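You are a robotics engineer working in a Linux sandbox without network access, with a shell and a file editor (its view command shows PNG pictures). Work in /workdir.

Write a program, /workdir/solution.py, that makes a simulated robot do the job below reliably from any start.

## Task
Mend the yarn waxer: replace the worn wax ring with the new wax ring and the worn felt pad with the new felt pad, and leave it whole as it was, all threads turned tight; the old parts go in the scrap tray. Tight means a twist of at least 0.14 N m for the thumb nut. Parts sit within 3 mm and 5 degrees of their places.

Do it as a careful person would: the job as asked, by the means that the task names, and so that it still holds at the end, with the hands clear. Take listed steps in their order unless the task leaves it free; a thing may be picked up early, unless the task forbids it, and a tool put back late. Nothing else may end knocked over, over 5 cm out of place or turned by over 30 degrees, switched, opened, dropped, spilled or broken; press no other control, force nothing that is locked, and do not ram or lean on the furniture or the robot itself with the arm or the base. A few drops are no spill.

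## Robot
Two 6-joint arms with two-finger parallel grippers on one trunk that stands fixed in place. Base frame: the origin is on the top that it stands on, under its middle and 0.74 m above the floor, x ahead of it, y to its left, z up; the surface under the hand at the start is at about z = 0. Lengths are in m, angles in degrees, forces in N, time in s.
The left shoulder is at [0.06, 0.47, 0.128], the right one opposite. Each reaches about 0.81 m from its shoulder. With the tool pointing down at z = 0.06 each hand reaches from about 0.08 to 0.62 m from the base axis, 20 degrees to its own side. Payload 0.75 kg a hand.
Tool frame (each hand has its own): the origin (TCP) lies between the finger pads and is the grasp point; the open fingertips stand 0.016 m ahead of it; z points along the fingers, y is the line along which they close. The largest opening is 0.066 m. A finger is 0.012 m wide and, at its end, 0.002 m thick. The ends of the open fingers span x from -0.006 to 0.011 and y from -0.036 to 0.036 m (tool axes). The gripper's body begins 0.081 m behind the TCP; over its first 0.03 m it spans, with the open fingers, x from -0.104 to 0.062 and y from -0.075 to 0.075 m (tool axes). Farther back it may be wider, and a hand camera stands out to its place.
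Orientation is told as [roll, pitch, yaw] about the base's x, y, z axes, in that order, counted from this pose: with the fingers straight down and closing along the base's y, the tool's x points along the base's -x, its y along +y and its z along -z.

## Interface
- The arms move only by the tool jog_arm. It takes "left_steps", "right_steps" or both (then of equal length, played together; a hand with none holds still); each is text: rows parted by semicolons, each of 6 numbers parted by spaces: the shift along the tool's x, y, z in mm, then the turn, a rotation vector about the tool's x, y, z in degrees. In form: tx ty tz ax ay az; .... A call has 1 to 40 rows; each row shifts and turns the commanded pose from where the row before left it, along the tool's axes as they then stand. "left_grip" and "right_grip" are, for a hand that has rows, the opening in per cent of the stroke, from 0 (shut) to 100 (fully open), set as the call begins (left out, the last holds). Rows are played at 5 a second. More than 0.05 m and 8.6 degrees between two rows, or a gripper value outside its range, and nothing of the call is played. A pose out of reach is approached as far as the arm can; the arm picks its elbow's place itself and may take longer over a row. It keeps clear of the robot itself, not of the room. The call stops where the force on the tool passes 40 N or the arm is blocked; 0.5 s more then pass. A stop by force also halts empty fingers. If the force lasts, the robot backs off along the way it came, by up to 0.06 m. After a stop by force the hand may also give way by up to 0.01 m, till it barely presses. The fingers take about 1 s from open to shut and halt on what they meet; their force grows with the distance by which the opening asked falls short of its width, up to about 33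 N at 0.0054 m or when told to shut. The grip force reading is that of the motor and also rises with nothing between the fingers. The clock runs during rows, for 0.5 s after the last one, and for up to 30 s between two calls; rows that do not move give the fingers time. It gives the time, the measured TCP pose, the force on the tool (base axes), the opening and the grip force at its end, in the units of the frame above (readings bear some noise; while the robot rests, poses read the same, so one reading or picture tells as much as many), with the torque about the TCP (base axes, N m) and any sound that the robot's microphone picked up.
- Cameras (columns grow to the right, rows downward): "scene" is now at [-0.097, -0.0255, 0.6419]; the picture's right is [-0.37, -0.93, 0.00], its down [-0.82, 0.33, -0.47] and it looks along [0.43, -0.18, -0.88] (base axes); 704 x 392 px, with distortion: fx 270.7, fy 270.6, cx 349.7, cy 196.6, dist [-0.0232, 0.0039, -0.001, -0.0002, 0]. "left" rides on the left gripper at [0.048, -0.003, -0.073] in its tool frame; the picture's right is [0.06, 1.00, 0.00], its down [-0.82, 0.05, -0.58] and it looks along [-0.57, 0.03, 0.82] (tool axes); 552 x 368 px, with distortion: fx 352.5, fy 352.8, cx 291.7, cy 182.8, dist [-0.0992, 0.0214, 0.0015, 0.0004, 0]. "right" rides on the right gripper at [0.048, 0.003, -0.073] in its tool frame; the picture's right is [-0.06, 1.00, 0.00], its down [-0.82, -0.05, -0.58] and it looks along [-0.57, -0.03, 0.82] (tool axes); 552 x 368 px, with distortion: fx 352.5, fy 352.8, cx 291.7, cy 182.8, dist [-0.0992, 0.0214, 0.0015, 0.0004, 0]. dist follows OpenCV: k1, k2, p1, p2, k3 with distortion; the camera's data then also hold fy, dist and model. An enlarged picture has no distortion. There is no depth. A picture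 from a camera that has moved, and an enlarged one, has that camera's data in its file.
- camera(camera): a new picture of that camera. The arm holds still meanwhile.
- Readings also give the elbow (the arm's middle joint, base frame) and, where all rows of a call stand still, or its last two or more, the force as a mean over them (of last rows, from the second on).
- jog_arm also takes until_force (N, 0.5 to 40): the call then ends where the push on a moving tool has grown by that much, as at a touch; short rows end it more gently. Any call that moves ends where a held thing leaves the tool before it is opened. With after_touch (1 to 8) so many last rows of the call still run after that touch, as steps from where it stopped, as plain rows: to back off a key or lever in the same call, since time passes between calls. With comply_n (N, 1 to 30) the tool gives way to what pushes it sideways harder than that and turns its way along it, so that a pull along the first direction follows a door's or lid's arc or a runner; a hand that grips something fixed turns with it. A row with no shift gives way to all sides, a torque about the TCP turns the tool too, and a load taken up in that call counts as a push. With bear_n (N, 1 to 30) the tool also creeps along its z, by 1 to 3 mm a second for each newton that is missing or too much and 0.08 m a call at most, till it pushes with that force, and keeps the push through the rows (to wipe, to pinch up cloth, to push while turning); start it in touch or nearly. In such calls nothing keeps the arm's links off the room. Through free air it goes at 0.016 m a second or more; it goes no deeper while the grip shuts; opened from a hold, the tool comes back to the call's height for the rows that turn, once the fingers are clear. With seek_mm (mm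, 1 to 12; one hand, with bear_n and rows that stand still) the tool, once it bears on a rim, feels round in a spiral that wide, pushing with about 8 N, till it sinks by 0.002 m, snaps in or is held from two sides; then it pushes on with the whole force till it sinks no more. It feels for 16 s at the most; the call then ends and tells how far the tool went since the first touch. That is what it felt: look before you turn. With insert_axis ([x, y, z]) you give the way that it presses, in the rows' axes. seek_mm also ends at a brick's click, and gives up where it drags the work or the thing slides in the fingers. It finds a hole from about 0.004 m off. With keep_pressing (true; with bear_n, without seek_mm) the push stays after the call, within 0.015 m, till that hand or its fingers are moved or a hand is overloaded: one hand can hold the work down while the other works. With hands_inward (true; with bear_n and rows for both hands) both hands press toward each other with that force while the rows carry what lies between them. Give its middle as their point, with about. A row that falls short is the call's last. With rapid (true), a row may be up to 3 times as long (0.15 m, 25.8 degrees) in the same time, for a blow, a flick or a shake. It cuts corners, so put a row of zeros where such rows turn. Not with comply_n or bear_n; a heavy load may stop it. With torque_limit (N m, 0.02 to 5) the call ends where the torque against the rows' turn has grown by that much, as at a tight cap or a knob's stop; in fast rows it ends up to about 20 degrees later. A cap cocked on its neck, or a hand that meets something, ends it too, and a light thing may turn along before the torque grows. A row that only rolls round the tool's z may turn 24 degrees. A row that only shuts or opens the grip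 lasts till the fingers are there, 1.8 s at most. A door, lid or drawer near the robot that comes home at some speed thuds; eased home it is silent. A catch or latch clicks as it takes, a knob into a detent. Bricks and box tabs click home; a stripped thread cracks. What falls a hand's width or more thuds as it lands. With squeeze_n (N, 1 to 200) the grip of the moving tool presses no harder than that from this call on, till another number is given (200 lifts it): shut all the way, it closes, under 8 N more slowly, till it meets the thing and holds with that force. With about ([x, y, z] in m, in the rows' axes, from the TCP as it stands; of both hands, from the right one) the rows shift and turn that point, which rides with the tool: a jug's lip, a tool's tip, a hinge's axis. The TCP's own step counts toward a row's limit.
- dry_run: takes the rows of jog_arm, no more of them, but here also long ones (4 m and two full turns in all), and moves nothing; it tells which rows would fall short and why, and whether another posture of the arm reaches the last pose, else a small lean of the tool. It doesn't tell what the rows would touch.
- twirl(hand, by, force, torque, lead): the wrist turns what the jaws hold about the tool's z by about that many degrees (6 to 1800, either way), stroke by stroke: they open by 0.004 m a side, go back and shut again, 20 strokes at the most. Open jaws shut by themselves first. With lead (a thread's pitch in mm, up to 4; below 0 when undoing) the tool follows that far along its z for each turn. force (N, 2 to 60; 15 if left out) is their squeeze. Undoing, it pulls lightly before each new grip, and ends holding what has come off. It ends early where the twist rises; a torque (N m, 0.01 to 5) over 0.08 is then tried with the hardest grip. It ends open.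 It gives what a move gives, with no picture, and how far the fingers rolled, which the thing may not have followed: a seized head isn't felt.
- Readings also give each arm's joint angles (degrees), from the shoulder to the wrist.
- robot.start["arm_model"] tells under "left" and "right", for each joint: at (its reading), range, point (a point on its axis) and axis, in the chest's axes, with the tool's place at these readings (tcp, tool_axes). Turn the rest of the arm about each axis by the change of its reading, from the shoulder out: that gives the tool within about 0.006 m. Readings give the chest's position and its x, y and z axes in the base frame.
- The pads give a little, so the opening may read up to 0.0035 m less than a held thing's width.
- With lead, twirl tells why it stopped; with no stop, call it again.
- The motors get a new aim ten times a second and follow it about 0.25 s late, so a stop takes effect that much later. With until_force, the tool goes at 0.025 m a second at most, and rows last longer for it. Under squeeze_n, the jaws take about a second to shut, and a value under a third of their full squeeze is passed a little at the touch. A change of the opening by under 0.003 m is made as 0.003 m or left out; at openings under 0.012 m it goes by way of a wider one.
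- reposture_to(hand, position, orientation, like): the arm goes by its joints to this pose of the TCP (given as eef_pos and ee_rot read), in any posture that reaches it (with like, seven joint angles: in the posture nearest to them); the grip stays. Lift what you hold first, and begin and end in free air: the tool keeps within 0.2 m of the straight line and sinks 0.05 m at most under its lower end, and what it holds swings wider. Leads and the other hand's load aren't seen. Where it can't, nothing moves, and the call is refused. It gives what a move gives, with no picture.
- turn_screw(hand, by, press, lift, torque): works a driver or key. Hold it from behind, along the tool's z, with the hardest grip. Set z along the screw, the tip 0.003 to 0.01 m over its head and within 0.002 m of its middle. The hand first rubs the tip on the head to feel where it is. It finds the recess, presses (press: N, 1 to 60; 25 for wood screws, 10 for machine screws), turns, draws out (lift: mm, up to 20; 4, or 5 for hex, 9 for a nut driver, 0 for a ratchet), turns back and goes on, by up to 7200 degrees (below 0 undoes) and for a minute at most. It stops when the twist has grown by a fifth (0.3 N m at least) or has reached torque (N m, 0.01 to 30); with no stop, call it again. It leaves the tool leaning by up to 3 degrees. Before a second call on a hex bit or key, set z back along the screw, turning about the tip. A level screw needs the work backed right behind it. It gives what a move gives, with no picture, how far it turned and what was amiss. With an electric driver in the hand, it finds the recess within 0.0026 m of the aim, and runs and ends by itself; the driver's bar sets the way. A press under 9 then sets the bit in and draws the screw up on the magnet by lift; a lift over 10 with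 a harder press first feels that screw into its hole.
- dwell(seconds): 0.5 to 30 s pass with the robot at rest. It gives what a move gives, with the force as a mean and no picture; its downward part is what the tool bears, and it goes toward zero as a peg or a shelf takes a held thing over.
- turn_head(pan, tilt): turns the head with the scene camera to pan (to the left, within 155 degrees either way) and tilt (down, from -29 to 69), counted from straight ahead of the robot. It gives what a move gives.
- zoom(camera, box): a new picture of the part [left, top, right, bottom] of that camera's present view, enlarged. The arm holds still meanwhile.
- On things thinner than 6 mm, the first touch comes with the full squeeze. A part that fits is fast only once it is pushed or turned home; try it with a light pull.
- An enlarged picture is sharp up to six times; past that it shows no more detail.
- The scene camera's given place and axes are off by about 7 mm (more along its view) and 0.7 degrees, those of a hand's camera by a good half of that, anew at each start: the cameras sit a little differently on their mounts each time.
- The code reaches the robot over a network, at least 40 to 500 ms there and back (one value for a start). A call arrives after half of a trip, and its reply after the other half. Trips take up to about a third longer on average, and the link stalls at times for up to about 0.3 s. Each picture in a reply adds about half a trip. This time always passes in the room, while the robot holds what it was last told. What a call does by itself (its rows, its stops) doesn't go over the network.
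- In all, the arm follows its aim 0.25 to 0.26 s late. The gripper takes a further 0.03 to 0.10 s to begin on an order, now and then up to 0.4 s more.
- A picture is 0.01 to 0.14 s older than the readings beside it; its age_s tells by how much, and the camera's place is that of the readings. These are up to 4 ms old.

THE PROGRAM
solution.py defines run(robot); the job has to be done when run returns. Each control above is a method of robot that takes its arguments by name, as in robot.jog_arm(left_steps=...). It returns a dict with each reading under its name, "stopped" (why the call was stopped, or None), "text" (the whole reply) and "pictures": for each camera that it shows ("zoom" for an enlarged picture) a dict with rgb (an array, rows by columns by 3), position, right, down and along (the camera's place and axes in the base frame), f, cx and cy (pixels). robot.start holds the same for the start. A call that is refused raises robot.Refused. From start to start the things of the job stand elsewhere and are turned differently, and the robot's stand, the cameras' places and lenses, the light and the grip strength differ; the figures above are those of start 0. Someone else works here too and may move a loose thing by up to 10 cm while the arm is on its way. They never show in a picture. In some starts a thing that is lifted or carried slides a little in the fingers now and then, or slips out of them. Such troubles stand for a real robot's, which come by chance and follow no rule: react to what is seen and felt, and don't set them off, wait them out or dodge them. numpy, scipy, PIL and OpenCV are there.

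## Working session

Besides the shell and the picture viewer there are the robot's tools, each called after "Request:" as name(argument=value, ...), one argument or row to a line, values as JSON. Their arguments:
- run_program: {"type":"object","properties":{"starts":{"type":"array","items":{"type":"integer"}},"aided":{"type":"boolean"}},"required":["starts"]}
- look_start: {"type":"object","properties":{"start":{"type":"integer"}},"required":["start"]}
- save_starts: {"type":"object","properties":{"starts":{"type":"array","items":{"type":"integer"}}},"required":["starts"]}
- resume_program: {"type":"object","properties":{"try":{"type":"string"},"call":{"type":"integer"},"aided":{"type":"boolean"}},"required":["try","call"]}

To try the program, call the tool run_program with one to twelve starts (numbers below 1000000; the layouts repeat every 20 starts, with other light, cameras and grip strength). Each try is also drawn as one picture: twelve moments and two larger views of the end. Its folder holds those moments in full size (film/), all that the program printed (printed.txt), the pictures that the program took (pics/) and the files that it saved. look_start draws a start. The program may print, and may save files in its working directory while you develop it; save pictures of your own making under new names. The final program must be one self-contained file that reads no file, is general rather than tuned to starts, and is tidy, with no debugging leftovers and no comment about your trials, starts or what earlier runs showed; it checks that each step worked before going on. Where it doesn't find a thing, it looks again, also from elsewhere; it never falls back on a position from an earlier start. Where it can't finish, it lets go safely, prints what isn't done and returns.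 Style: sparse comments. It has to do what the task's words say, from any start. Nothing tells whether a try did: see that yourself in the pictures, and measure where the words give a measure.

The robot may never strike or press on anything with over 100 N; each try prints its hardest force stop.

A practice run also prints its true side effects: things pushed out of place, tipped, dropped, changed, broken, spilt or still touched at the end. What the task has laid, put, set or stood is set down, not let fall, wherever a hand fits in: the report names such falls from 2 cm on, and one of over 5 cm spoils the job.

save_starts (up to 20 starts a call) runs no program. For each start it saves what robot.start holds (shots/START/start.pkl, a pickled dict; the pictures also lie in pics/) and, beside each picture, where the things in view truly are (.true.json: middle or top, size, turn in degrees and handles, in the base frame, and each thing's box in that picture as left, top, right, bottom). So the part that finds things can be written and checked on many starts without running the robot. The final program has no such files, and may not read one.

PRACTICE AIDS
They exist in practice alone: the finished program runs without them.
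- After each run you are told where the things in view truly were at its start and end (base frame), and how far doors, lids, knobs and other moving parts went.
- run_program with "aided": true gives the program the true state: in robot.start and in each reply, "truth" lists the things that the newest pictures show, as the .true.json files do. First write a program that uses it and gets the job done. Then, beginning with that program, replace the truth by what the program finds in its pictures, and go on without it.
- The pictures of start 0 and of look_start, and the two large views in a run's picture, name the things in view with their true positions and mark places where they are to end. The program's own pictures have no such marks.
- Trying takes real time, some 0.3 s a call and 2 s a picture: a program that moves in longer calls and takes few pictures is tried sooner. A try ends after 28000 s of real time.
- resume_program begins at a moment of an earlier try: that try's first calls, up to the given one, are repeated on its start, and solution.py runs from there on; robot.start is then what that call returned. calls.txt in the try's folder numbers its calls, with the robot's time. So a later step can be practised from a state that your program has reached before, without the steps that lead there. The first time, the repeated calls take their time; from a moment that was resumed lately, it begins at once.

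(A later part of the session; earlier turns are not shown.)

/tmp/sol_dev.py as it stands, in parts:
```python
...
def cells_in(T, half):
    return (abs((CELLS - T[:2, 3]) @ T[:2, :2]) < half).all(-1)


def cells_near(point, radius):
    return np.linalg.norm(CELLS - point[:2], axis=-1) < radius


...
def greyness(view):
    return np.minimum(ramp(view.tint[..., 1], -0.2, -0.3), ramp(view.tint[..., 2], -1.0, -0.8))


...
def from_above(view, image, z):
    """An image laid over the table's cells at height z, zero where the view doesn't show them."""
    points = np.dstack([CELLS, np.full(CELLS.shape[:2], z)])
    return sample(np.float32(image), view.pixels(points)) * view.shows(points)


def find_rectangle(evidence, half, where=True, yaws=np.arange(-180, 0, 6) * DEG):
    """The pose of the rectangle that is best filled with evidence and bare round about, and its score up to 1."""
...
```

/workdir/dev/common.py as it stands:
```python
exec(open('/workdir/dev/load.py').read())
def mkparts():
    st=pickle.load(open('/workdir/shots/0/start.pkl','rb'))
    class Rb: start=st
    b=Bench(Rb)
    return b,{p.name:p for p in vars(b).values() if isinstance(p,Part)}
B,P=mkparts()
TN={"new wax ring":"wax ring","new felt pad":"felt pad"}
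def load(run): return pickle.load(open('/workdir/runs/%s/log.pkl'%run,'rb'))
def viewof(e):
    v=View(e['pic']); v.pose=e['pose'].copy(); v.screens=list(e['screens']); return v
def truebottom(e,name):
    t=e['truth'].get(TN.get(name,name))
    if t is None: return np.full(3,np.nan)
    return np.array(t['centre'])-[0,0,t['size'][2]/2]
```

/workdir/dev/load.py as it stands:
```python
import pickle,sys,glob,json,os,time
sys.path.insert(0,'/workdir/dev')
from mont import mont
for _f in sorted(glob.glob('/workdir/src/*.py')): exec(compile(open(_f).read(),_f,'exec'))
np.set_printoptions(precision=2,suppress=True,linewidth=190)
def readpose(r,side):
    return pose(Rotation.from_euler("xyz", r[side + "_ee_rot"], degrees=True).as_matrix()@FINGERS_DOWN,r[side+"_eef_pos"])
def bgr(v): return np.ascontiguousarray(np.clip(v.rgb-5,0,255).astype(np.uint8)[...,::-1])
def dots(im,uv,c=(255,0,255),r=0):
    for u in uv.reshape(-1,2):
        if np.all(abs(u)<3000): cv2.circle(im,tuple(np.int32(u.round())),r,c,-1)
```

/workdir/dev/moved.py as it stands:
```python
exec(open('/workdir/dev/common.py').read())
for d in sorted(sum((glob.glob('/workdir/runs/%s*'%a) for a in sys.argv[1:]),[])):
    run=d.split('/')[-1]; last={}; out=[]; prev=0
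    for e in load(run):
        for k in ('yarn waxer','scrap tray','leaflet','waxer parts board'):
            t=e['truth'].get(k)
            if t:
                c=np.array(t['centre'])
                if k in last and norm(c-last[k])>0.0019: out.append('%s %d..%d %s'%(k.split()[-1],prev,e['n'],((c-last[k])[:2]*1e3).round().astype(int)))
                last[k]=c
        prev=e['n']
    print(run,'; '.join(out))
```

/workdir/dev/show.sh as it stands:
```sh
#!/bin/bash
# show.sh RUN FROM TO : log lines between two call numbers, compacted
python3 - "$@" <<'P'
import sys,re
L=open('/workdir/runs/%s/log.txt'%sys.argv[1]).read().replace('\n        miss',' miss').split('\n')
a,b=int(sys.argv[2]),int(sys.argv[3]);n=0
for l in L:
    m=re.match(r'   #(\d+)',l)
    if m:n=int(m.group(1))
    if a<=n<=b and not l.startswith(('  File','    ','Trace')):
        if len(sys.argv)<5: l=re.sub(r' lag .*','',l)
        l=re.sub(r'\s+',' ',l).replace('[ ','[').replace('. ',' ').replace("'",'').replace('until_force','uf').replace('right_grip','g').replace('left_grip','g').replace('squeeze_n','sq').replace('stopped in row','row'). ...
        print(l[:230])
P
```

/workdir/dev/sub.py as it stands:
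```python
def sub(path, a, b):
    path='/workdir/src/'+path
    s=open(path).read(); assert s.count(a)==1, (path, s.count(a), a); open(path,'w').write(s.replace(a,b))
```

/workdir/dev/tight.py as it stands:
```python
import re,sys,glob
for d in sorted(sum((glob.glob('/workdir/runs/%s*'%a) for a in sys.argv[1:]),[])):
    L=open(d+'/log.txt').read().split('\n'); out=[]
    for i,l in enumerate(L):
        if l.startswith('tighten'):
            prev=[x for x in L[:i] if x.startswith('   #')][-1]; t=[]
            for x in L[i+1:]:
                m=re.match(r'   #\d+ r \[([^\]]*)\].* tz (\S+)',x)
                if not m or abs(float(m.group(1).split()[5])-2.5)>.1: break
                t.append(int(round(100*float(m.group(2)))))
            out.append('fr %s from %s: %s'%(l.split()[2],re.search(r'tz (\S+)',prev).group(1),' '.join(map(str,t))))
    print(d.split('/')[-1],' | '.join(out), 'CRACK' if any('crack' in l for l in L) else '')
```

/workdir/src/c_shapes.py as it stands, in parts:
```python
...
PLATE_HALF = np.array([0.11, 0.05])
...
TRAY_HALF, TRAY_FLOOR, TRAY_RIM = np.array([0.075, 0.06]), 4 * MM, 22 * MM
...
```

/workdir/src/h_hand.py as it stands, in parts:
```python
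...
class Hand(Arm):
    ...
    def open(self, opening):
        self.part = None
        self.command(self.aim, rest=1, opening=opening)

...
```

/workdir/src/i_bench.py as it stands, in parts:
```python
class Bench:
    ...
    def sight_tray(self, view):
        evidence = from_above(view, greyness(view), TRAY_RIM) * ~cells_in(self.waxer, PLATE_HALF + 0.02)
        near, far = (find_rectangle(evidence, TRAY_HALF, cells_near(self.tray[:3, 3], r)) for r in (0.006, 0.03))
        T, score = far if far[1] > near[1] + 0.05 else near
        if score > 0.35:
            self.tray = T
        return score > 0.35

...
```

Request:
run_program(
  starts=[33,53,27,38,39,40,41,42,43,44,45,49],
  aided=true,
)

```text
start 33: the program ran to its end; ended at 866 s after 582 calls; force stops 0; side effects: none; picture: runs/045_start33/film.png
truly, at the start (base frame, m): yarn waxer middle [0.349, -0.011, 0.054], turned -97.0 degrees; porcelain disc middle [0.349, -0.011, 0.039], turned -97.0 degrees; wax ring middle [0.229, 0.171, 0.017], turned 132.0 degrees; porcelain disc middle [0.349, -0.011, 0.064], turned -97.0 degrees; felt pad middle [0.245, 0.281, 0.017], turned -46.0 degrees; brass weight middle [0.349, -0.011, 0.086], turned -97.0 degrees; thumb nut middle [0.349, -0.011, 0.105], turned -97.0 degrees; worn wax ring middle [0.349, -0.011, 0.052], turned -97.0 degrees; worn felt pad middle [0.349, -0.011, 0.073], turned -97.0 degrees; scrap tray top [0.315, -0.289, 0.004], turned -97.0 degrees; waxer parts board middle [0.345, 0.255, 0.006], turned -90.0 degrees; scrap tray middle [0.315, -0.289, 0.011], turned -97.0 degrees; leaflet middle [0.557, -0.103, 0.133], turned -81.0 degrees
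truly, at the end (base frame, m): yarn waxer middle [0.349, -0.012, 0.054], turned -97.0 degrees; porcelain disc middle [0.349, -0.012, 0.039], turned -102.0 degrees; wax ring middle [0.349, -0.012, 0.052], turned -171.0 degrees; porcelain disc middle [0.349, -0.012, 0.064], turned -108.0 degrees; felt pad middle [0.349, -0.012, 0.073], turned -86.0 degrees; brass weight middle [0.349, -0.012, 0.086], turned -146.0 degrees; thumb nut middle [0.349, -0.012, 0.105], turned -140.0 degrees; worn wax ring middle [0.291, -0.314, 0.012], turned -137.0 degrees; worn felt pad middle [0.332, -0.287, 0.009], turned -127.0 degrees; scrap tray top [0.316, -0.288, 0.004], turned -96.0 degrees; scrap tray middle [0.316, -0.288, 0.011], turned -96.0 degrees; waxer parts board middle [0.345, 0.255, 0.006], turned -90.0 degrees
Trouble: the new felt pad slipped out of the fingers

start 53: the program ran to its end; ended at 984 s after 617 calls; force stops 0; side effects: none; picture: runs/045_start53/film.png
truly, at the start (base frame, m): yarn waxer middle [0.349, -0.011, 0.054], turned -97.0 degrees; porcelain disc middle [0.349, -0.011, 0.039], turned -97.0 degrees; wax ring middle [0.229, 0.171, 0.017], turned 132.0 degrees; porcelain disc middle [0.349, -0.011, 0.064], turned -97.0 degrees; felt pad middle [0.245, 0.281, 0.017], turned -46.0 degrees; brass weight middle [0.349, -0.011, 0.086], turned -97.0 degrees; thumb nut middle [0.349, -0.011, 0.105], turned -97.0 degrees; worn wax ring middle [0.349, -0.011, 0.052], turned -97.0 degrees; worn felt pad middle [0.349, -0.011, 0.073], turned -97.0 degrees; scrap tray top [0.315, -0.289, 0.004], turned -96.0 degrees; waxer parts board middle [0.345, 0.255, 0.006], turned -90.0 degrees; scrap tray middle [0.315, -0.289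, 0.011], turned -96.0 degrees; leaflet middle [0.557, -0.103, 0.133], turned -81.0 degrees
truly, at the end (base frame, m): yarn waxer middle [0.35, -0.012, 0.054], turned -97.0 degrees; porcelain disc middle [0.35, -0.011, 0.039], turned -98.0 degrees; porcelain disc middle [0.349, -0.012, 0.064], turned -107.0 degrees; felt pad middle [0.35, -0.012, 0.073], turned -100.0 degrees; brass weight middle [0.349, -0.012, 0.086], turned -85.0 degrees; thumb nut middle [0.35, -0.012, 0.105], turned -130.0 degrees; worn wax ring middle [0.292, -0.313, 0.012], turned -126.0 degrees; worn felt pad middle [0.332, -0.282, 0.009], turned -127.0 degrees; scrap tray top [0.315, -0.289, 0.004], turned -96.0 degrees; scrap tray middle [0.315, -0.289, 0.011], turned -96.0 degrees; waxer parts board middle [0.345, 0.255, 0.006], turned -90.0 degrees
Trouble: the new felt pad isn't where it was

start 27: the program ran to its end; ended at 859 s after 510 calls; force stops 0; side effects: none; picture: runs/045_start27/film.png
truly, at the start (base frame, m): yarn waxer middle [0.206, -0.152, 0.054], turned -141.0 degrees; porcelain disc middle [0.206, -0.152, 0.039], turned -141.0 degrees; wax ring middle [0.146, 0.056, 0.02], turned -46.0 degrees; porcelain disc middle [0.206, -0.152, 0.064], turned -141.0 degrees; felt pad middle [0.212, 0.154, 0.017], turned -108.0 degrees; brass weight middle [0.206, -0.152, 0.086], turned -141.0 degrees; thumb nut middle [0.206, -0.152, 0.105], turned -141.0 degrees; scrap tray top [0.236, -0.427, 0.004], turned -93.0 degrees; scrap tray middle [0.236, -0.427, 0.011], turned -93.0 degrees; leaflet middle [0.494, -0.116, 0.133], turned -95.0 degrees; waxer parts board middle [0.242, 0.123, 0.006], turned -94.0 degrees
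truly, at the end (base frame, m): yarn waxer middle [0.206, -0.152, 0.054], turned -141.0 degrees; porcelain disc middle [0.206, -0.153, 0.039], turned -141.0 degrees; wax ring middle [0.206, -0.153, 0.052], turned -57.0 degrees; porcelain disc middle [0.206, -0.153, 0.064], turned -140.0 degrees; felt pad middle [0.206, -0.152, 0.073], turned -91.0 degrees; brass weight middle [0.206, -0.153, 0.086], turned -137.0 degrees; thumb nut middle [0.206, -0.152, 0.105], turned 163.0 degrees; worn wax ring middle [0.219, -0.445, 0.012], turned 155.0 degrees; worn felt pad middle [0.243, -0.398, 0.009], turned 173.0 degrees; scrap tray top [0.237, -0.422, 0.004], turned -93.0 degrees; scrap tray middle [0.237, -0.422, 0.011], turned -93.0 degrees; leaflet middle [0.494, -0.116, 0.133], turned -95.0 degrees; waxer parts board middle [0.242, 0.123, 0.006], turned -94.0 degrees

start 38: the program ran to its end; ended at 925 s after 569 calls; force stops 0; side effects: none; picture: runs/045_start38/film.png
truly, at the start (base frame, m): yarn waxer middle [0.313, -0.077, 0.054], turned -69.0 degrees; porcelain disc middle [0.313, -0.077, 0.039], turned -69.0 degrees; wax ring middle [0.179, 0.185, 0.02], turned -3.0 degrees; porcelain disc middle [0.313, -0.077, 0.064], turned -69.0 degrees; felt pad middle [0.267, 0.162, 0.017], turned 24.0 degrees; brass weight middle [0.313, -0.077, 0.086], turned -69.0 degrees; thumb nut middle [0.313, -0.077, 0.105], turned -69.0 degrees; worn wax ring middle [0.313, -0.077, 0.052], turned -69.0 degrees; worn felt pad middle [0.313, -0.077, 0.073], turned -69.0 degrees; scrap tray top [0.34, -0.308, 0.004], turned -105.0 degrees; waxer parts board middle [0.28, 0.185, 0.006], turned -103.0 degrees; scrap tray middle [0.34, -0.308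, 0.011], turned -105.0 degrees; leaflet middle [0.56, -0.059, 0.133], turned -93.0 degrees
truly, at the end (base frame, m): yarn waxer middle [0.311, -0.077, 0.054], turned -67.0 degrees; porcelain disc middle [0.311, -0.077, 0.039], turned -67.0 degrees; wax ring middle [0.311, -0.077, 0.052], turned -16.0 degrees; porcelain disc middle [0.311, -0.077, 0.064], turned -79.0 degrees; felt pad middle [0.311, -0.077, 0.073], turned -12.0 degrees; brass weight middle [0.311, -0.077, 0.086], turned -53.0 degrees; thumb nut middle [0.311, -0.077, 0.105], turned -130.0 degrees; worn wax ring middle [0.329, -0.333, 0.012], turned -82.0 degrees; worn felt pad middle [0.342, -0.286, 0.009], turned -64.0 degrees; scrap tray top [0.34, -0.308, 0.004], turned -105.0 degrees; scrap tray middle [0.34, -0.308, 0.011], turned -105.0 degrees; waxer parts board middle [0.28, 0.185, 0.006], turned -103.0 degrees

start 39: the program ran to its end; ended at 871 s after 555 calls; force stops 0; side effects: none; picture: runs/045_start39/film.png
truly, at the start (base frame, m): yarn waxer middle [0.191, -0.03, 0.054], turned -108.0 degrees; porcelain disc middle [0.191, -0.03, 0.039], turned -108.0 degrees; wax ring middle [0.361, 0.245, 0.02], turned 115.0 degrees; porcelain disc middle [0.191, -0.03, 0.064], turned -108.0 degrees; felt pad middle [0.259, 0.236, 0.017], turned -105.0 degrees; brass weight middle [0.191, -0.03, 0.086], turned -108.0 degrees; thumb nut middle [0.191, -0.03, 0.105], turned -108.0 degrees; scrap tray top [0.334, -0.295, 0.004], turned -97.0 degrees; waxer parts board middle [0.294, 0.239, 0.006], turned -88.0 degrees; leaflet middle [0.541, -0.104, 0.133], turned -88.0 degrees; scrap tray middle [0.334, -0.295, 0.011], turned -97.0 degrees
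truly, at the end (base frame, m): yarn waxer middle [0.191, -0.03, 0.054], turned -108.0 degrees; porcelain disc middle [0.191, -0.03, 0.039], turned -107.0 degrees; porcelain disc middle [0.191, -0.03, 0.064], turned -108.0 degrees; felt pad middle [0.191, -0.03, 0.073], turned 8.0 degrees; brass weight middle [0.191, -0.03, 0.086], turned -108.0 degrees; thumb nut middle [0.191, -0.03, 0.105], turned 23.0 degrees; worn wax ring middle [0.315, -0.317, 0.012], turned -151.0 degrees; worn felt pad middle [0.337, -0.269, 0.009], turned -123.0 degrees; scrap tray top [0.335, -0.294, 0.004], turned -97.0 degrees; scrap tray middle [0.335, -0.294, 0.011], turned -97.0 degrees; waxer parts board middle [0.294, 0.239, 0.006], turned -88.0 degrees

start 40: the program ran to its end; ended at 918 s after 568 calls; force stops 0; side effects: none; picture: runs/045_start40/film.png
truly, at the start (base frame, m): yarn waxer middle [0.233, -0.053, 0.054], turned -66.0 degrees; porcelain disc middle [0.233, -0.053, 0.039], turned -66.0 degrees; wax ring middle [0.263, 0.159, 0.02], turned 143.0 degrees; porcelain disc middle [0.233, -0.053, 0.064], turned -66.0 degrees; felt pad middle [0.18, 0.205, 0.017], turned -45.0 degrees; brass weight middle [0.233, -0.053, 0.086], turned -66.0 degrees; thumb nut middle [0.233, -0.053, 0.105], turned -66.0 degrees; scrap tray top [0.344, -0.312, 0.004], turned -83.0 degrees; waxer parts board middle [0.288, 0.201, 0.006], turned -84.0 degrees; leaflet middle [0.552, -0.024, 0.133], turned -87.0 degrees; scrap tray middle [0.344, -0.312, 0.011], turned -83.0 degrees
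truly, at the end (base frame, m): yarn waxer middle [0.233, -0.053, 0.054], turned -66.0 degrees; porcelain disc middle [0.233, -0.053, 0.039], turned -66.0 degrees; wax ring middle [0.233, -0.053, 0.052], turned 109.0 degrees; porcelain disc middle [0.233, -0.053, 0.064], turned -69.0 degrees; felt pad middle [0.232, -0.053, 0.073], turned -59.0 degrees; brass weight middle [0.233, -0.053, 0.086], turned -66.0 degrees; thumb nut middle [0.233, -0.053, 0.105], turned -127.0 degrees; worn wax ring middle [0.315, -0.322, 0.012], turned -105.0 degrees; worn felt pad middle [0.35, -0.308, 0.009], turned -101.0 degrees; scrap tray top [0.341, -0.313, 0.004], turned -82.0 degrees; scrap tray middle [0.341, -0.313, 0.011], turned -82.0 degrees; waxer parts board middle [0.288, 0.201, 0.006], turned -84.0 degrees
Trouble: the place for the worn wax ring isn't clear

start 41: the program ran to its end; ended at 1007 s after 580 calls; force stops 0; side effects: none; picture: runs/045_start41/film.png
truly, at the start (base frame, m): yarn waxer middle [0.156, -0.09, 0.054], turned -99.0 degrees; porcelain disc middle [0.156, -0.09, 0.039], turned -99.0 degrees; wax ring middle [0.133, 0.153, 0.02], turned -90.0 degrees; porcelain disc middle [0.156, -0.09, 0.064], turned -99.0 degrees; felt pad middle [0.214, 0.185, 0.017], turned -132.0 degrees; brass weight middle [0.156, -0.09, 0.086], turned -99.0 degrees; thumb nut middle [0.156, -0.09, 0.105], turned -99.0 degrees; scrap tray top [0.218, -0.33, 0.004], turned -60.0 degrees; scrap tray middle [0.218, -0.33, 0.011], turned -60.0 degrees; leaflet middle [0.502, -0.116, 0.133], turned -92.0 degrees; waxer parts board middle [0.229, 0.171, 0.006], turned -101.0 degrees
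truly, at the end (base frame, m): yarn waxer middle [0.156, -0.09, 0.054], turned -99.0 degrees; porcelain disc middle [0.156, -0.089, 0.039], turned -98.0 degrees; porcelain disc middle [0.156, -0.09, 0.064], turned -95.0 degrees; felt pad middle [0.156, -0.089, 0.073], turned -133.0 degrees; brass weight middle [0.156, -0.09, 0.086], turned -96.0 degrees; thumb nut middle [0.156, -0.09, 0.105], turned 150.0 degrees; worn wax ring middle [0.188, -0.323, 0.012], turned -175.0 degrees; worn felt pad middle [0.236, -0.333, 0.009], turned -142.0 degrees; scrap tray top [0.217, -0.331, 0.004], turned -60.0 degrees; scrap tray middle [0.217, -0.331, 0.011], turned -60.0 degrees; waxer parts board middle [0.229, 0.171, 0.006], turned -101.0 degrees; leaflet middle [0.502, -0.116, 0.133], turned -92.0 degrees
Trouble: the new felt pad slipped out of the fingers

start 42: the program ran to its end; ended at 857 s after 584 calls; force stops 0; side effects: none; picture: runs/045_start42/film.png
truly, at the start (base frame, m): yarn waxer middle [0.306, -0.087, 0.054], turned -93.0 degrees; porcelain disc middle [0.306, -0.087, 0.039], turned -93.0 degrees; wax ring middle [0.266, 0.207, 0.02], turned -88.0 degrees; porcelain disc middle [0.306, -0.087, 0.064], turned -93.0 degrees; felt pad middle [0.197, 0.245, 0.017], turned 179.0 degrees; brass weight middle [0.306, -0.087, 0.086], turned -93.0 degrees; thumb nut middle [0.306, -0.087, 0.105], turned -93.0 degrees; worn wax ring middle [0.306, -0.087, 0.052], turned -93.0 degrees; worn felt pad middle [0.306, -0.087, 0.073], turned -93.0 degrees; scrap tray top [0.284, -0.337, 0.004], turned -95.0 degrees; waxer parts board middle [0.272, 0.242, 0.006], turned -98.0 degrees; leaflet middle [0.518, -0.153, 0.133], turned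 -100.0 degrees; scrap tray middle [0.284, -0.337, 0.011], turned -95.0 degrees
truly, at the end (base frame, m): yarn waxer middle [0.306, -0.087, 0.054], turned -93.0 degrees; porcelain disc middle [0.307, -0.087, 0.039], turned -93.0 degrees; wax ring middle [0.306, -0.087, 0.052], turned -145.0 degrees; porcelain disc middle [0.306, -0.087, 0.064], turned -108.0 degrees; felt pad middle [0.306, -0.087, 0.073], turned 124.0 degrees; brass weight middle [0.306, -0.087, 0.086], turned -101.0 degrees; thumb nut middle [0.306, -0.087, 0.105], turned -146.0 degrees; worn wax ring middle [0.292, -0.366, 0.012], turned -149.0 degrees; worn felt pad middle [0.253, -0.345, 0.009], turned -124.0 degrees; scrap tray top [0.284, -0.338, 0.004], turned -95.0 degrees; scrap tray middle [0.284, -0.338, 0.011], turned -95.0 degrees; waxer parts board middle [0.272, 0.242, 0.006], turned -98.0 degrees; leaflet middle [0.518, -0.153, 0.133], turned -100.0 degrees
Trouble: the new wax ring doesn't go on the spindle

start 43: the program ran to its end; ended at 862 s after 561 calls; force stops 0; side effects: none; picture: runs/045_start43/film.png
truly, at the start (base frame, m): yarn waxer middle [0.219, -0.12, 0.054], turned -106.0 degrees; porcelain disc middle [0.219, -0.12, 0.039], turned -106.0 degrees; wax ring middle [0.17, 0.129, 0.02], turned 136.0 degrees; porcelain disc middle [0.219, -0.12, 0.064], turned -106.0 degrees; felt pad middle [0.262, 0.141, 0.017], turned 138.0 degrees; brass weight middle [0.219, -0.12, 0.086], turned -106.0 degrees; thumb nut middle [0.219, -0.12, 0.105], turned -106.0 degrees; scrap tray top [0.218, -0.345, 0.004], turned -83.0 degrees; leaflet middle [0.431, -0.123, 0.133], turned -90.0 degrees; scrap tray middle [0.218, -0.345, 0.011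], turned -83.0 degrees
truly, at the end (base frame, m): yarn waxer middle [0.219, -0.12, 0.054], turned -106.0 degrees; porcelain disc middle [0.22, -0.12, 0.039], turned -105.0 degrees; wax ring middle [0.22, -0.12, 0.052], turned 68.0 degrees; porcelain disc middle [0.22, -0.12, 0.064], turned 80.0 degrees; felt pad middle [0.219, -0.12, 0.073], turned 133.0 degrees; brass weight middle [0.219, -0.12, 0.086], turned -92.0 degrees; thumb nut middle [0.219, -0.12, 0.105], turned -155.0 degrees; worn wax ring middle [0.198, -0.321, 0.012], turned -167.0 degrees; worn felt pad middle [0.235, -0.353, 0.009], turned 151.0 degrees; scrap tray top [0.218, -0.346, 0.004], turned -83.0 degrees; scrap tray middle [0.218, -0.346, 0.011], turned -83.0 degrees; leaflet middle [0.431, -0.123, 0.133], turned -90.0 degrees; waxer parts board middle [0.198, 0.15, 0.006], turned -89.0 degrees
Trouble: the thumb nut isn't where it was

start 44: the program ran to its end; ended at 835 s after 554 calls; force stops 0; side effects: none; picture: runs/045_start44/film.png
truly, at the start (base frame, m): yarn waxer middle [0.247, -0.045, 0.054], turned -107.0 degrees; porcelain disc middle [0.247, -0.045, 0.039], turned -107.0 degrees; wax ring middle [0.167, 0.247, 0.02], turned 174.0 degrees; porcelain disc middle [0.247, -0.045, 0.064], turned -107.0 degrees; felt pad middle [0.215, 0.211, 0.017], turned -118.0 degrees; brass weight middle [0.247, -0.045, 0.086], turned -107.0 degrees; thumb nut middle [0.247, -0.045, 0.105], turned -107.0 degrees; worn felt pad middle [0.247, -0.045, 0.073], turned -107.0 degrees; scrap tray top [0.246, -0.34, 0.004], turned -95.0 degrees; leaflet middle [0.478, -0.033, 0.133], turned -92.0 degrees; waxer parts board middle [0.231, 0.206, 0.006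], turned -96.0 degrees; scrap tray middle [0.246, -0.34, 0.011], turned -95.0 degrees
truly, at the end (base frame, m): yarn waxer middle [0.247, -0.045, 0.054], turned -107.0 degrees; porcelain disc middle [0.247, -0.045, 0.039], turned -107.0 degrees; porcelain disc middle [0.247, -0.046, 0.064], turned -63.0 degrees; felt pad middle [0.247, -0.045, 0.073], turned -137.0 degrees; brass weight middle [0.247, -0.046, 0.086], turned -105.0 degrees; thumb nut middle [0.247, -0.045, 0.105], turned -162.0 degrees; worn wax ring middle [0.208, -0.334, 0.012], turned -143.0 degrees; worn felt pad middle [0.256, -0.346, 0.009], turned -160.0 degrees; scrap tray top [0.242, -0.337, 0.004], turned -97.0 degrees; scrap tray middle [0.242, -0.337, 0.011], turned -97.0 degrees; waxer parts board middle [0.231, 0.206, 0.006], turned -96.0 degrees
Trouble: the brass weight isn't where it was

start 45: the program ran to its end; ended at 847 s after 491 calls; force stops 0; side effects: none; picture: runs/045_start45/film.png
truly, at the start (base frame, m): yarn waxer middle [0.26, 0.006, 0.054], turned -71.0 degrees; porcelain disc middle [0.26, 0.006, 0.039], turned -71.0 degrees; wax ring middle [0.247, 0.226, 0.02], turned -114.0 degrees; porcelain disc middle [0.26, 0.006, 0.064], turned -71.0 degrees; felt pad middle [0.417, 0.214, 0.017], turned -16.0 degrees; brass weight middle [0.26, 0.006, 0.086], turned -71.0 degrees; thumb nut middle [0.26, 0.006, 0.105], turned -71.0 degrees; worn felt pad middle [0.26, 0.006, 0.073], turned -71.0 degrees; scrap tray top [0.33, -0.267, 0.004], turned -87.0 degrees; waxer parts board middle [0.346, 0.273, 0.006], turned -87.0 degrees; scrap tray middle [0.33, -0.267, 0.011], turned -87.0 degrees; leaflet middle [0.606, -0.034,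 0.133], turned -88.0 degrees
truly, at the end (base frame, m): yarn waxer middle [0.26, 0.006, 0.054], turned -71.0 degrees; porcelain disc middle [0.26, 0.006, 0.039], turned -71.0 degrees; porcelain disc middle [0.26, 0.006, 0.064], turned -67.0 degrees; felt pad middle [0.26, 0.006, 0.073], turned -83.0 degrees; brass weight middle [0.26, 0.006, 0.086], turned -56.0 degrees; thumb nut middle [0.26, 0.006, 0.105], turned -130.0 degrees; worn wax ring middle [0.319, -0.295, 0.012], turned -90.0 degrees; worn felt pad middle [0.346, -0.262, 0.009], turned -108.0 degrees; scrap tray top [0.331, -0.267, 0.004], turned -87.0 degrees; scrap tray middle [0.331, -0.267, 0.011], turned -87.0 degrees; waxer parts board middle [0.346, 0.273, 0.006], turned -87.0 degrees

start 49: the program ran to its end; ended at 872 s after 544 calls; force stops 0; side effects: none; picture: runs/045_start49/film.png
truly, at the start (base frame, m): yarn waxer middle [0.345, -0.089, 0.054], turned -81.0 degrees; porcelain disc middle [0.345, -0.089, 0.039], turned -81.0 degrees; wax ring middle [0.207, 0.18, 0.02], turned -176.0 degrees; porcelain disc middle [0.345, -0.089, 0.064], turned -81.0 degrees; felt pad middle [0.315, 0.181, 0.017], turned 137.0 degrees; brass weight middle [0.345, -0.089, 0.086], turned -81.0 degrees; thumb nut middle [0.345, -0.089, 0.105], turned -81.0 degrees; worn wax ring middle [0.345, -0.089, 0.052], turned -81.0 degrees; worn felt pad middle [0.345, -0.089, 0.073], turned -81.0 degrees; scrap tray top [0.263, -0.303, 0.004], turned -84.0 degrees; scrap tray middle [0.263, -0.303, 0.011], turned -84.0 degrees; waxer parts board middle [0.279, 0.212, 0.006], turned -97.0 degrees; leaflet middle [0.551, -0.144, 0.133], turned -92.0 degrees
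truly, at the end (base frame, m): yarn waxer middle [0.345, -0.089, 0.054], turned -81.0 degrees; porcelain disc middle [0.345, -0.089, 0.039], turned -81.0 degrees; wax ring middle [0.344, -0.09, 0.052], turned 148.0 degrees; porcelain disc middle [0.344, -0.089, 0.064], turned -82.0 degrees; felt pad middle [0.345, -0.089, 0.073], turned 29.0 degrees; brass weight middle [0.344, -0.09, 0.086], turned -80.0 degrees; thumb nut middle [0.345, -0.089, 0.105], turned -123.0 degrees; worn wax ring middle [0.244, -0.267, 0.012], turned -60.0 degrees; worn felt pad middle [0.277, -0.298, 0.009], turned -98.0 degrees; scrap tray top [0.263, -0.302, 0.004], turned -84.0 degrees; scrap tray middle [0.263, -0.302, 0.011], turned -84.0 degrees; waxer parts board middle [0.279, 0.212, 0.006], turned -97.0 degrees; leaflet middle [0.551, -0.144, 0.133], turned -92.0 degrees
```

```bash
cd /workdir && grep -n "TROUBLE" runs/045*/log.txt | cut -c1-140; grep -n "^scrap" runs/045_start40/log.txt | tr '\n' ' '; python3 dev/moved.py 045; python3 dev/tight.py 045
```

```text
runs/045_start33/log.txt:842:TROUBLE the new felt pad slipped out of the fingers (after #387)
runs/045_start40/log.txt:460:TROUBLE the place for the worn wax ring isn't clear (after #221)
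runs/045_start41/log.txt:724:TROUBLE the new felt pad slipped out of the fingers (after #334)
runs/045_start42/log.txt:606:TROUBLE the new wax ring doesn't go on the spindle (after #286)
runs/045_start43/log.txt:898:TROUBLE the thumb nut isn't where it was (after #408)
runs/045_start44/log.txt:815:TROUBLE the brass weight isn't where it was (after #372)
runs/045_start53/log.txt:830:TROUBLE the new felt pad isn't where it was (after #387)
324:scrap worn felt pad (after #165) 386:scrap worn felt pad (after #192) 394:scrap worn wax ring (after #194) 471:scrap worn wax ring (after #225) 502:scrap worn wax ring (after #238) 1177:scrap worn felt pad (after #563) 1185:scrap worn wax ring (after #565) 045_start27 tray 208..219 [0 5]
045_start33 
045_start38 waxer 21..101 [-2  0]
045_start39 
045_start40 tray 219..225 [-3 -1]
045_start41 
045_start42 
045_start43 
045_start44 tray 208..218 [-4  3]
045_start45 
045_start49 
045_start53 
045_start27 fr 0.03 from -0.20: 9 26 32 
045_start33 fr 0.06 from -0.25: 12 23 27 24 28 45 
045_start38 fr 0.04 from -0.24: 8 23 21 26 24 24 32 
045_start39 fr 0.06 from -0.16: 10 23 23 26 31 28 
045_start40 fr 0.05 from -0.26: 6 19 22 24 25 24 32 
045_start41 fr 0.03 from -0.17: 21 20 24 23 29 
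045_start42 fr 0.04 from -0.17: 14 25 27 27 
045_start43 fr 0.03 from -0.18: 11 15 19 27 23 27 26 
045_start44 fr 0.03 from -0.22: 7 18 27 23 26 28 
045_start45 fr 0.03 from -0.19: 11 18 27 26 
045_start49 fr 0.05 from -0.16: 11 24 28 28 
045_start53 fr 0.05 from -0.10: 21 27 28 31 
```

```bash
cd /workdir && dev/show.sh 045_start40 178 194 | cut -c1-170; echo ...; dev/show.sh 045_start40 214 224 | cut -c1-170;  echo ...; dev/show.sh 045_start42 275 287 | cut -c1-170
```

```text
 #178 r [-1 -8.4 -107 0.6 -0 1.1] p [125.6 -215.9 152.6] F [0.6 0.4 -3.4] tz -0.02 w 29.7/2.2 miss [-1 -2.6 0.1]
 #179 r [48.9 -192.8 10.9 -1.2 6.3 45.1] p [256.2 -372.8 154.9] F [-3.6 -0.8 -1.3] tz -0.06 w 29.7/2.5 miss [0.8 -2.4 -2.1]
 #180 camera {camera: right}
 find[180] measure_hold worn felt pad 15 score 0.98 at [254.8 -362.8 134.4] moved [0.3 0.3 -0.4] tilt 3 -true [4.6 7 -2.1]
 find[180] measure_hold worn felt pad 1 score 0.95 at [254.7 -362.8 134.6] moved [0.2 0.2 -0.2] tilt 3 -true [4.6 7 -1.9]
 tray[180] True [340 -305.] -true [-4 7.]
set_down right (after #180)
 #181 r [-127.8 6.1 -5.7 0.8 2.8 -1.1] p [365.9 -303.1 151.7] F [-4.3 -2.2 -2 ] tz 0.02 w 29.7/2.7 miss [-1.6 5.1 -0.5]
 #182 r [-4.6 1.8 97.2 -0.1 0.4 -0.5] {uf: 20} p [365.5 -304.7 59.1] F [0.4 1.2 2.2] tz -0.05 w 29.7/2.7 miss [-0.8 3.2 0.6]
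 #183 camera {camera: right}
 find[183] measure_hold worn felt pad 15 score 0.86 at [363.7 -295.4 38.9] moved [0.1 0.1 -0.4] tilt 0 -true [4.7 6.6 -0.6]
 find[183] measure_hold worn felt pad 1 score 0.85 at [363.7 -295.4 39 ] moved [0.1 0.1 -0.3] tilt 0 -true [4.7 6.6 -0.5]
 #184 r [-0.3 -2 21.1 -0.3 0.1 -0.1] {uf: 10} p [366.2 -309.2 39.4] F [0.6 1.3 2.7] tz 0.02 w 29.7/2.4 miss [0.3 -1.4 1.6]
 #185 r [-1.5 3.5 11.2 -0 0.1 -0.6] {uf: 10} p [364.1 -307.6 27.2] F [1.2 0.8 2.9] tz -0.02 w 29.7/2.4 miss [-1.6 0.1 -0.6]
 #186 r [-2.5 -0.3 11.1 0 -0 0.2] {uf: 10} p [366.3 -306.1 20.3] F [3.5 0.7 2.6] tz 0.02 w 29.7/2.6 STOP touch miss [0.6 1.5 4.5]
 #187 r [3.7 -0.7 10.3 -0.1 1.1 0.2] {uf: 10} p [363.5 -308 20.8] F [-3.2 -2.4 -0.7] tz 0.03 w 29.7/2.7 STOP touch miss [-2.2 -0.3 4.9]
 #188 r [-0.7 -0.3 -5.1 0 -0.5 0 ] p [362.1 -308.4 22 ] F [-1.2 -1.5 -3.7] tz 0.01 w 29.7/1.8 miss [-1.5 -0.3 -0.9]
 #189 r [2.2 0.6 4 -0 1.2 0 ] p [360.7 -309.3 23.1] F [-3.3 -2.7 -0.9] tz -0.01 w 29.7/2.7 
 #190 r [0 0 0 0 0 0.] {g: 66.11} p [360.8 -309.4 23.4] F [-1.6 -1.5 0.7] tz -0.01 w 43.7/0.1 
 #191 r [-1.5 -1.6 -25.8 0.1 -0.7 0.2] p [363.3 -308 41.3] F [-1.1 0.2 -3.8] tz 0.04 w 43.7/0.0 miss [0.5 0.4 -2 ]
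 #192 r [14.2 -7.6 -110 0.4 0 1 ] p [365.5 -306.7 152.1] F [-0.1 0.8 -3.4] tz 0.05 w 43.7/0.1 miss [0.8 1.6 -0.4]
scrap worn felt pad (after #192)
look_into_tray (after #192)
 #193 r [129.8 6 12.8 -0.8 -5.4 -0.6] {g: 100.0} p [251.6 -367.5 158.5] F [3.9 1.8 1.8] tz 0.00 w 65.8/0.1 miss [-2.6 -0.7 1.6]
 #194 camera {camera: right}
 tray[194] True [345 -305.] -true [1 7.]
 find[194] identify worn felt pad 3 score 1.02 at [357.3 -300.3 5.9] moved [-4.7 -0.5 1.9] tilt 0 -true [3.3 6.7 1.4]
 find[194] identify worn felt pad 66 score 1.02 at [357 -300.5 6.6] moved [-5 -2.3 -0.7] tilt 1 -true [2.9 6.5 2.1]
scrap worn wax ring (after #194)
fetch worn wax ring (after #194)
take_hold right worn wax ring (after #194)
look_at_waxer right (after #194)
...
 #214 r [0.6 -1 -20.8 0 0 0.2] p [243.2 -55.2 150.9] F [0.4 0.7 -3.6] tz 0.02 w 36.1/16.5 miss [0.8 -1.1 -0 ]
 #215 r [227.3 -207.5 18.9 -0.5 2.2 36.6] p [257.9 -362.7 159.8] F [4.5 1.6 1.3] tz -0.02 w 36.1/16.2 miss [-1.1 3.5 3 ]
 #216 camera {camera: right}
 find[216] measure_hold worn wax ring 15 score 0.83 at [253.9 -353.3 143.1] moved [-0.1 -0.1 0.1] tilt 1 -true [3.7 6.7 1.1]
 find[216] measure_hold worn wax ring 1 score 0.82 at [253.8 -353.3 143.1] moved [-0.1 -0.1 0.1] tilt 1 -true [3.7 6.7 1.1]
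 tray[216] True [342.5 -305 ] -true [-1.5 7 ]
set_down right (after #216)
 #217 r [-65 0.9 5.6 -0.3 2 0.1] p [307.2 -336 150.4] F [-2.6 -2.5 -2.8] tz 0.02 w 36.1/16.3 miss [-3.4 -5.3 -2.1]
 #218 r [-5.7 7.9 98.7 -0.3 -0.9 -0.9] {uf: 20} p [312.7 -330.8 57.5] F [1.1 -0.1 2.1] tz 0.00 w 36.1/15.9 miss [3.6 -0.8 2.7]
 #219 camera {camera: right}
 find[219] measure_hold worn wax ring 15 score 0.95 at [310 -321.7 41.2] moved [0.1 0.1 -0.4] tilt 0 -true [4 5.3 2.2]
 find[219] measure_hold worn wax ring 1 score 0.92 at [310 -321.7 41.2] moved [0 0.1 -0.3] tilt 0 -true [4 5.3 2.2]
 #220 r [2.9 3.1 22.9 -0 0.3 -0.6] {uf: 10} p [307.9 -331 38.7] F [-2 -1.1 -1 ] tz 0.01 w 36.1/16.3 STOP touch miss [-0.8 -1.2 4.4]
 #221 r [-0.7 1.3 7.9 0.1 0.4 -0.2] {uf: 10} p [308.8 -330.2 37.7] F [2.7 0.6 2 ] tz 0.02 w 36.1/16.1 STOP touch miss [0.1 -0.4 3.4]
TROUBLE the place for the worn wax ring isnt clear (after #221)
recover worn wax ring (after #221)
survey (after #221)
 #222 r [2.1 -7.4 -119.7 0.6 -0.8 1.1] p [308.8 -330.2 151.4] F [0.4 -0.3 -2.9] tz -0.02 w 36.1/16.3 miss [-1.9 1 -1 ]
 #223 r [59.4 -140.7 -46.9 -0.4 0.9 30.9] p [293.8 -481.8 209.2] F [0.9 0.1 -4 ] tz 0.02 w 36.1/15.8 miss [-1.4 -1.9 1.4]
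 #224 zoom {camera: scene, box: [136, 96, 570, 291]}
...
 #275 r [1.1 3.4 -117.5 -0.1 0 -0.5] p [186.4 -38.6 154.5] F [0.5 1.2 -3 ] tz 0.01 w 37.2/13.9 miss [-3 -2.5 -1 ]
 #276 r [-10.1 -134.2 5 0.1 1 18.3] p [314.8 -86.5 158.5] F [-3.5 -4.5 -0.8] tz 0.03 w 37.2/13.3 miss [4.4 -0.9 2.8]
 #277 r [3.9 6 16.1 -0.2 0.2 -0.4] {uf: 20} p [308.5 -82.8 146.2] F [1.2 1.5 2.6] tz 0.00 w 37.2/13.5 miss [-2 2.9 0.3]
 #278 camera {camera: right}
 find[278] measure_hold new wax ring 15 score 0.98 at [311.1 -84.4 127.2] moved [0 0 0.7] tilt 4 -true [6.8 -1.9 0.2]
 find[278] measure_hold new wax ring 1 score 0.98 at [310.9 -84.6 127.1] moved [-0.1 -0.2 0.6] tilt 0 -true [6.9 -1.6 0.1]
 waxer[278] True share 1.00 [313.1 -88.2 -0.1] tilt 0.00 -true [7.1 -1.2]
 #279 r [1.5 -6.1 6.6 0 0.1 0.4] {uf: 12} p [310.1 -86.5 136.9] F [2.1 2.4 1.9] tz 0.02 w 37.2/13.8 miss [-0.6 -1.2 -2.2]
 #280 r [-1.6 0 4.9 -0 0.3 0 ] {uf: 12} p [309.7 -86.9 132.2] F [-2.1 -4 -0.9] tz 0.03 w 37.2/13.4 miss [-1 -1.6 -1.9]
 #281 r [-1.9 0 1.9 -0 -0.4 -0.1] {uf: 12} p [310.3 -85.2 129.8] F [-1.1 -1.9 -0.6] tz 0.00 w 37.2/13.9 miss [-0.4 0.1 -0.3]
slide right (after #281)
 #282 r [-0.2 -0.8 10.9 0.1 -0.2 0 ] {uf: 12} p [312 -82.8 126.2] F [0.7 -0.2 9.4] tz -0.02 w 37.2/13.5 miss [1.2 2.5 7.3]
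 #283 r [2.9 -1.1 18 0.2 0.6 0.1] {uf: 12} p [312.7 -83.2 114.8] F [-1.2 0.3 13.1] tz 0.02 w 37.2/13.4 miss [1.9 2.1 6.8]
seek right (after #283)
 #284 r [0 0 0 0 0 0.] {bear_n: 5, seek_mm: 3} p [313.7 -81.4 112.2] F [-0.4 -0.7 1.3] tz -0.03 w 36.0/16.4 STOP it sank and bears again, or is held from two sides 
slide right (after #284)
 #285 r [5.9 -0.1 1.5 -0.3 -1.3 0.1] {uf: 12} p [313.9 -81.8 114.6] F [-2.4 -4.4 -1.8] tz -0.02 w 36.0/16.4 STOP touch miss [3.1 3.6 6.6]
 #286 r [5.7 0.3 6.5 -0.3 0.6 0 ] {uf: 12} p [313.8 -82 113.7] F [-1.1 -2.3 -2.2] tz 0.01 w 36.0/16.4 STOP touch miss [3 3.4 5.7]
TROUBLE the new wax ring doesnt go on the spindle (after #286)
recover new wax ring (after #286)
survey (after #286)
 #287 r [-0.2 1.1 -49 -0.1 -0.8 -0.2] p [313.6 -82.1 147.6] F [0.6 0.2 -3 ] tz 0.02 w 36.0/16.3 miss [-0.1 -0.1 -8 ]
```

```bash
cd /workdir && cat dev/common.py | head -50; python3 - <<'E'
import pickle,glob,numpy as np
for f in sorted(glob.glob('/workdir/runs/04[345]*/log.pkl')):
    L=pickle.load(open(f,'rb'))
    o=[]
    for e in L:
        if e['kind'] in('tray','survey'):
            T=e['T'] if e['kind']=='tray' else e['tray']
            t=e['truth'].get('scrap tray')
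            if T is None or not t: continue
            yaw=np.degrees(np.arctan2(T[1,0],T[0,0]))
            key=[k for k in t if 'turn' in k or 'yaw' in k][0]
            o.append('%s%d'%(e['kind'][0],(yaw-t[key]+90)%180-90))
    print(f.split('/')[-2],' '.join(o))
E
```

```text
exec(open('/workdir/dev/load.py').read())
def mkparts():
    st=pickle.load(open('/workdir/shots/0/start.pkl','rb'))
    class Rb: start=st
    b=Bench(Rb)
    return b,{p.name:p for p in vars(b).values() if isinstance(p,Part)}
B,P=mkparts()
TN={"new wax ring":"wax ring","new felt pad":"felt pad"}
def load(run): return pickle.load(open('/workdir/runs/%s/log.pkl'%run,'rb'))
def viewof(e):
    v=View(e['pic']); v.pose=e['pose'].copy(); v.screens=list(e['screens']); return v
def truebottom(e,name):
    t=e['truth'].get(TN.get(name,name))
    if t is None: return np.full(3,np.nan)
    return np.array(t['centre'])-[0,0,t['size'][2]/2]
043_start19 s0 s0 t-1 t0 t0 t0 t0 t0
043_start20 s0 s0 t-86 t-1 t-1 s0 t0 s0 t-1 t-1
043_start21 s0 s-1 t0 t1 t1 t1 s0 t1 t0
043_start22 s0 s0 t-72 t0 t1 t0 t0 t0
043_start23 s-1 s-1 t1 t1 t1 s1 t1 t1 t1
043_start24 s0 s0 t0 t0 t0 t0 t0 t0
043_start25 s0 s0 t-1 t-1 t-1 t-1 t-1 t-1
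043_start8 s0 s0 s-1 t-77 t-1 t-75 t-1 t0 t0
044_start26 s1 s0 t-4 t-1 t-1 s0 t-1 t-1 t-1
044_start27 s0 s-1 t1 t1 t1 t1 t0 t0
044_start28 s0 s0 t-2 t-1 t-73 t-1 s-1 t0 t0
044_start29 s0 s0 t-71 t0 t0 s0 t0 t0 s0 t0 t0 t0
044_start30 s1 s0 t-2 t1 t1 s0 t1 t0 t0
044_start31 s-1 s-1 t-75 t-1 t-75 t-1 s-1 t-1 t-1
044_start32 s-1 s-1 t-2 t-1 t-2 t-1 t-1 t-1
044_start33 s0 s0 s0 t-72 t0 t0 t0 s0 s0 t0 t0
044_start34 s0 s0 t71 t0 t0 t0 t0 t0
044_start35 s0 s0 t1 t1 t1 t1 s0 t0 t1
044_start36 s0 s0 t2 t1 t0 t0 s1 t1 t0
044_start37 s1 s1 t74 t1 t0 t1 t0 t1
045_start27 s0 s-1 t1 t1 t2 t1 t-1 t1
045_start33 s0 s0 t-72 t0 t0 s0 t0 s0 t-1 t-1
045_start38 s0 s0 t-1 t-1 t-1 t-1 t0 t0
045_start39 s0 s0 t-1 t0 t0 t0 t0 t0
045_start40 s1 s1 t-84 t1 t-72 s0 t-74 t0 t0 t0
045_start41 s0 s0 t70 t0 t2 t0 s0 t0 t0
045_start42 s-1 s-1 t-72 t-1 t-2 t0 s0 t0 t-1
045_start43 s0 s0 t71 t0 t0 t0 s0 t0 t0
045_start44 s0 s0 t79 t0 t76 t0 s0 t0 t0
045_start45 s0 s0 t-72 t0 t3 t0 t-1 t-1
045_start49 s0 s0 t-70 t1 t1 s0 t0 t0 t0
045_start53 s0 s0 t-73 t-1 t-1 s0 t-1 s0 t-1 t-1
```

```bash
cd /workdir && python3 - <<'E'
exec(open('/workdir/dev/sub.py').read())
sub('i_bench.py','''        near, far = (find_rectangle(evidence, TRAY_HALF, cells_near(self.tray[:3, 3], r)) for r in (0.006, 0.03))
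''','''        yaws = [np.arctan2(self.tray[1, 0], self.tray[0, 0])]
        near, far = (find_rectangle(evidence, TRAY_HALF, cells_near(self.tray[:3, 3], r), yaws) for r in (0.006, 0.03))
''')
E
cat > dev/trayfit.py <<'E'
exec(open('/workdir/dev/common.py').read())
import glob
for f in sorted(glob.glob('/workdir/runs/04[45]*/log.pkl')):
    L=pickle.load(open(f,'rb')); o=[]
    for e in L:
        if e['kind']=='survey' and e['ok']: B.tray=e['tray']
        if e['kind']=='tray':
            t=e['truth'].get('scrap tray'); B.waxer=e['waxer']; v=viewof(e); prev=B.tray
            ev=from_above(v, greyness(v), TRAY_RIM) * ~cells_in(B.waxer, PLATE_HALF + 0.02)
            ok=B.sight_tray(v); T=B.tray
            sc=find_rectangle(ev,TRAY_HALF,cells_near(T[:3,3],0.002),[np.arctan2(T[1,0],T[0,0])])[1]
            key=[k for k in t if 'turn' in k or 'yaw' in k][0]
            d=(T[:2,3]-t['centre'][:2])*1e3
            o.append('%.2f(%d,%d|%d)'%(sc,*d,(np.degrees(np.arctan2(T[1,0],T[0,0]))-t[key]+90)%180-90))
    print(f.split('/')[-2],' '.join(o))
E
python3 dev/trayfit.py
```

```text
044_start26 0.38(-1,-2|-3) 0.78(-1,0|-1) 0.34(-1,0|-1) 0.71(-2,0|-1) 0.72(-2,0|-1) 0.72(-2,0|-1)
044_start27 0.46(-8,-3|1) 0.86(-9,-3|1) 0.42(-9,-3|1) 0.79(-9,-3|1) 0.79(-9,-3|0) 0.79(-9,-3|0)
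044_start28 0.40(0,-1|-2) 0.84(0,1|-1) 0.34(0,1|-1) 0.76(-1,1|-1) 0.74(-1,1|0) 0.75(-1,1|0)
044_start29 0.38(2,-3|-1) 0.81(2,-3|0) 0.31(2,-3|0) 0.73(2,-3|0) 0.33(2,-3|0) 0.74(2,-3|0) 0.75(2,-3|0) 0.74(2,-3|0)
044_start30 0.39(0,0|-2) 0.81(0,0|1) 0.32(0,0|1) 0.73(0,0|1) 0.76(0,0|0) 0.75(0,0|0)
044_start31 0.38(-6,-2|-2) 0.86(-6,-2|-1) 0.33(-6,-2|-1) 0.79(-6,-2|-1) 0.78(-6,-2|-1) 0.78(-6,-2|-1)
044_start32 0.45(-5,2|-2) 0.89(-6,2|-1) 0.39(-6,2|-2) 0.81(-6,2|-1) 0.78(-6,2|-1) 0.82(-6,2|-1)
044_start33 0.39(0,3|-1) 0.82(0,3|0) 0.35(2,3|0) 0.74(0,3|0) 0.72(2,6|0) 0.72(2,6|0)
044_start34 0.39(-2,0|1) 0.81(-5,0|0) 0.39(-5,0|0) 0.75(-5,0|0) 0.75(-7,0|0) 0.74(-7,0|0)
044_start35 0.48(-3,-3|1) 0.91(-3,-3|1) 0.46(-3,-3|1) 0.83(-3,-3|1) 0.83(-3,-3|0) 0.84(-3,-3|1)
044_start36 0.41(8,0|2) 0.84(8,0|1) 0.39(11,2|0) 0.74(8,0|0) 0.77(11,0|1) 0.74(8,0|0)
044_start37 0.36(-5,4|1) 0.84(-5,1|1) 0.37(-5,1|0) 0.77(-5,4|1) 0.77(-5,4|0) 0.78(-5,4|1)
045_start27 0.46(-8,-3|1) 0.86(-9,-3|1) 0.42(-9,-3|2) 0.76(-9,-3|1) 0.77(-9,-3|-1) 0.76(-9,-3|1)
045_start33 0.38(0,3|0) 0.82(0,3|0) 0.34(0,3|0) 0.76(0,2|0) 0.73(0,2|-1) 0.75(0,2|-1)
045_start38 0.41(-4,-2|-1) 0.84(-4,-2|-1) 0.37(-4,-2|-1) 0.78(-4,-2|-1) 0.76(-4,-2|0) 0.77(-4,-2|0)
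045_start39 0.42(8,2|-1) 0.86(7,1|0) 0.36(7,1|0) 0.78(7,1|0) 0.76(7,1|0) 0.77(7,1|0)
045_start40 0.36(3,4|-2) 0.85(3,6|0) 0.36(6,6|1) 0.37(6,7|1) 0.77(4,7|0) 0.75(6,7|0) 0.76(6,7|0)
045_start41 0.39(2,-2|0) 0.84(0,-4|0) 0.40(0,-4|2) 0.76(0,-4|0) 0.72(0,-4|0) 0.77(0,-4|0)
045_start42 0.39(3,-3|-2) 0.83(3,-2|-1) 0.36(3,-2|-2) 0.74(3,0|0) 0.74(3,0|0) 0.75(3,0|-1)
045_start43 0.37(-2,2|0) 0.81(0,0|0) 0.36(0,3|0) 0.74(0,0|0) 0.74(0,0|0) 0.74(0,3|0)
045_start44 0.37(0,0|1) 0.78(-3,0|0) 0.37(0,0|1) 0.70(-1,0|0) 0.73(-1,0|0) 0.73(-4,1|0)
045_start45 0.40(0,1|-1) 0.83(-3,1|-1) 0.42(1,1|1) 0.77(-3,1|-1) 0.75(0,1|-1) 0.76(-3,1|-1)
045_start49 0.38(2,-2|-1) 0.81(2,0|1) 0.31(2,0|1) 0.72(2,-3|0) 0.72(2,-3|0) 0.71(2,0|0)
045_start53 0.39(-2,3|-2) 0.83(-2,3|-1) 0.33(-2,3|-1) 0.76(-2,3|-1) 0.74(-2,3|-1) 0.75(-2,3|-1)
```

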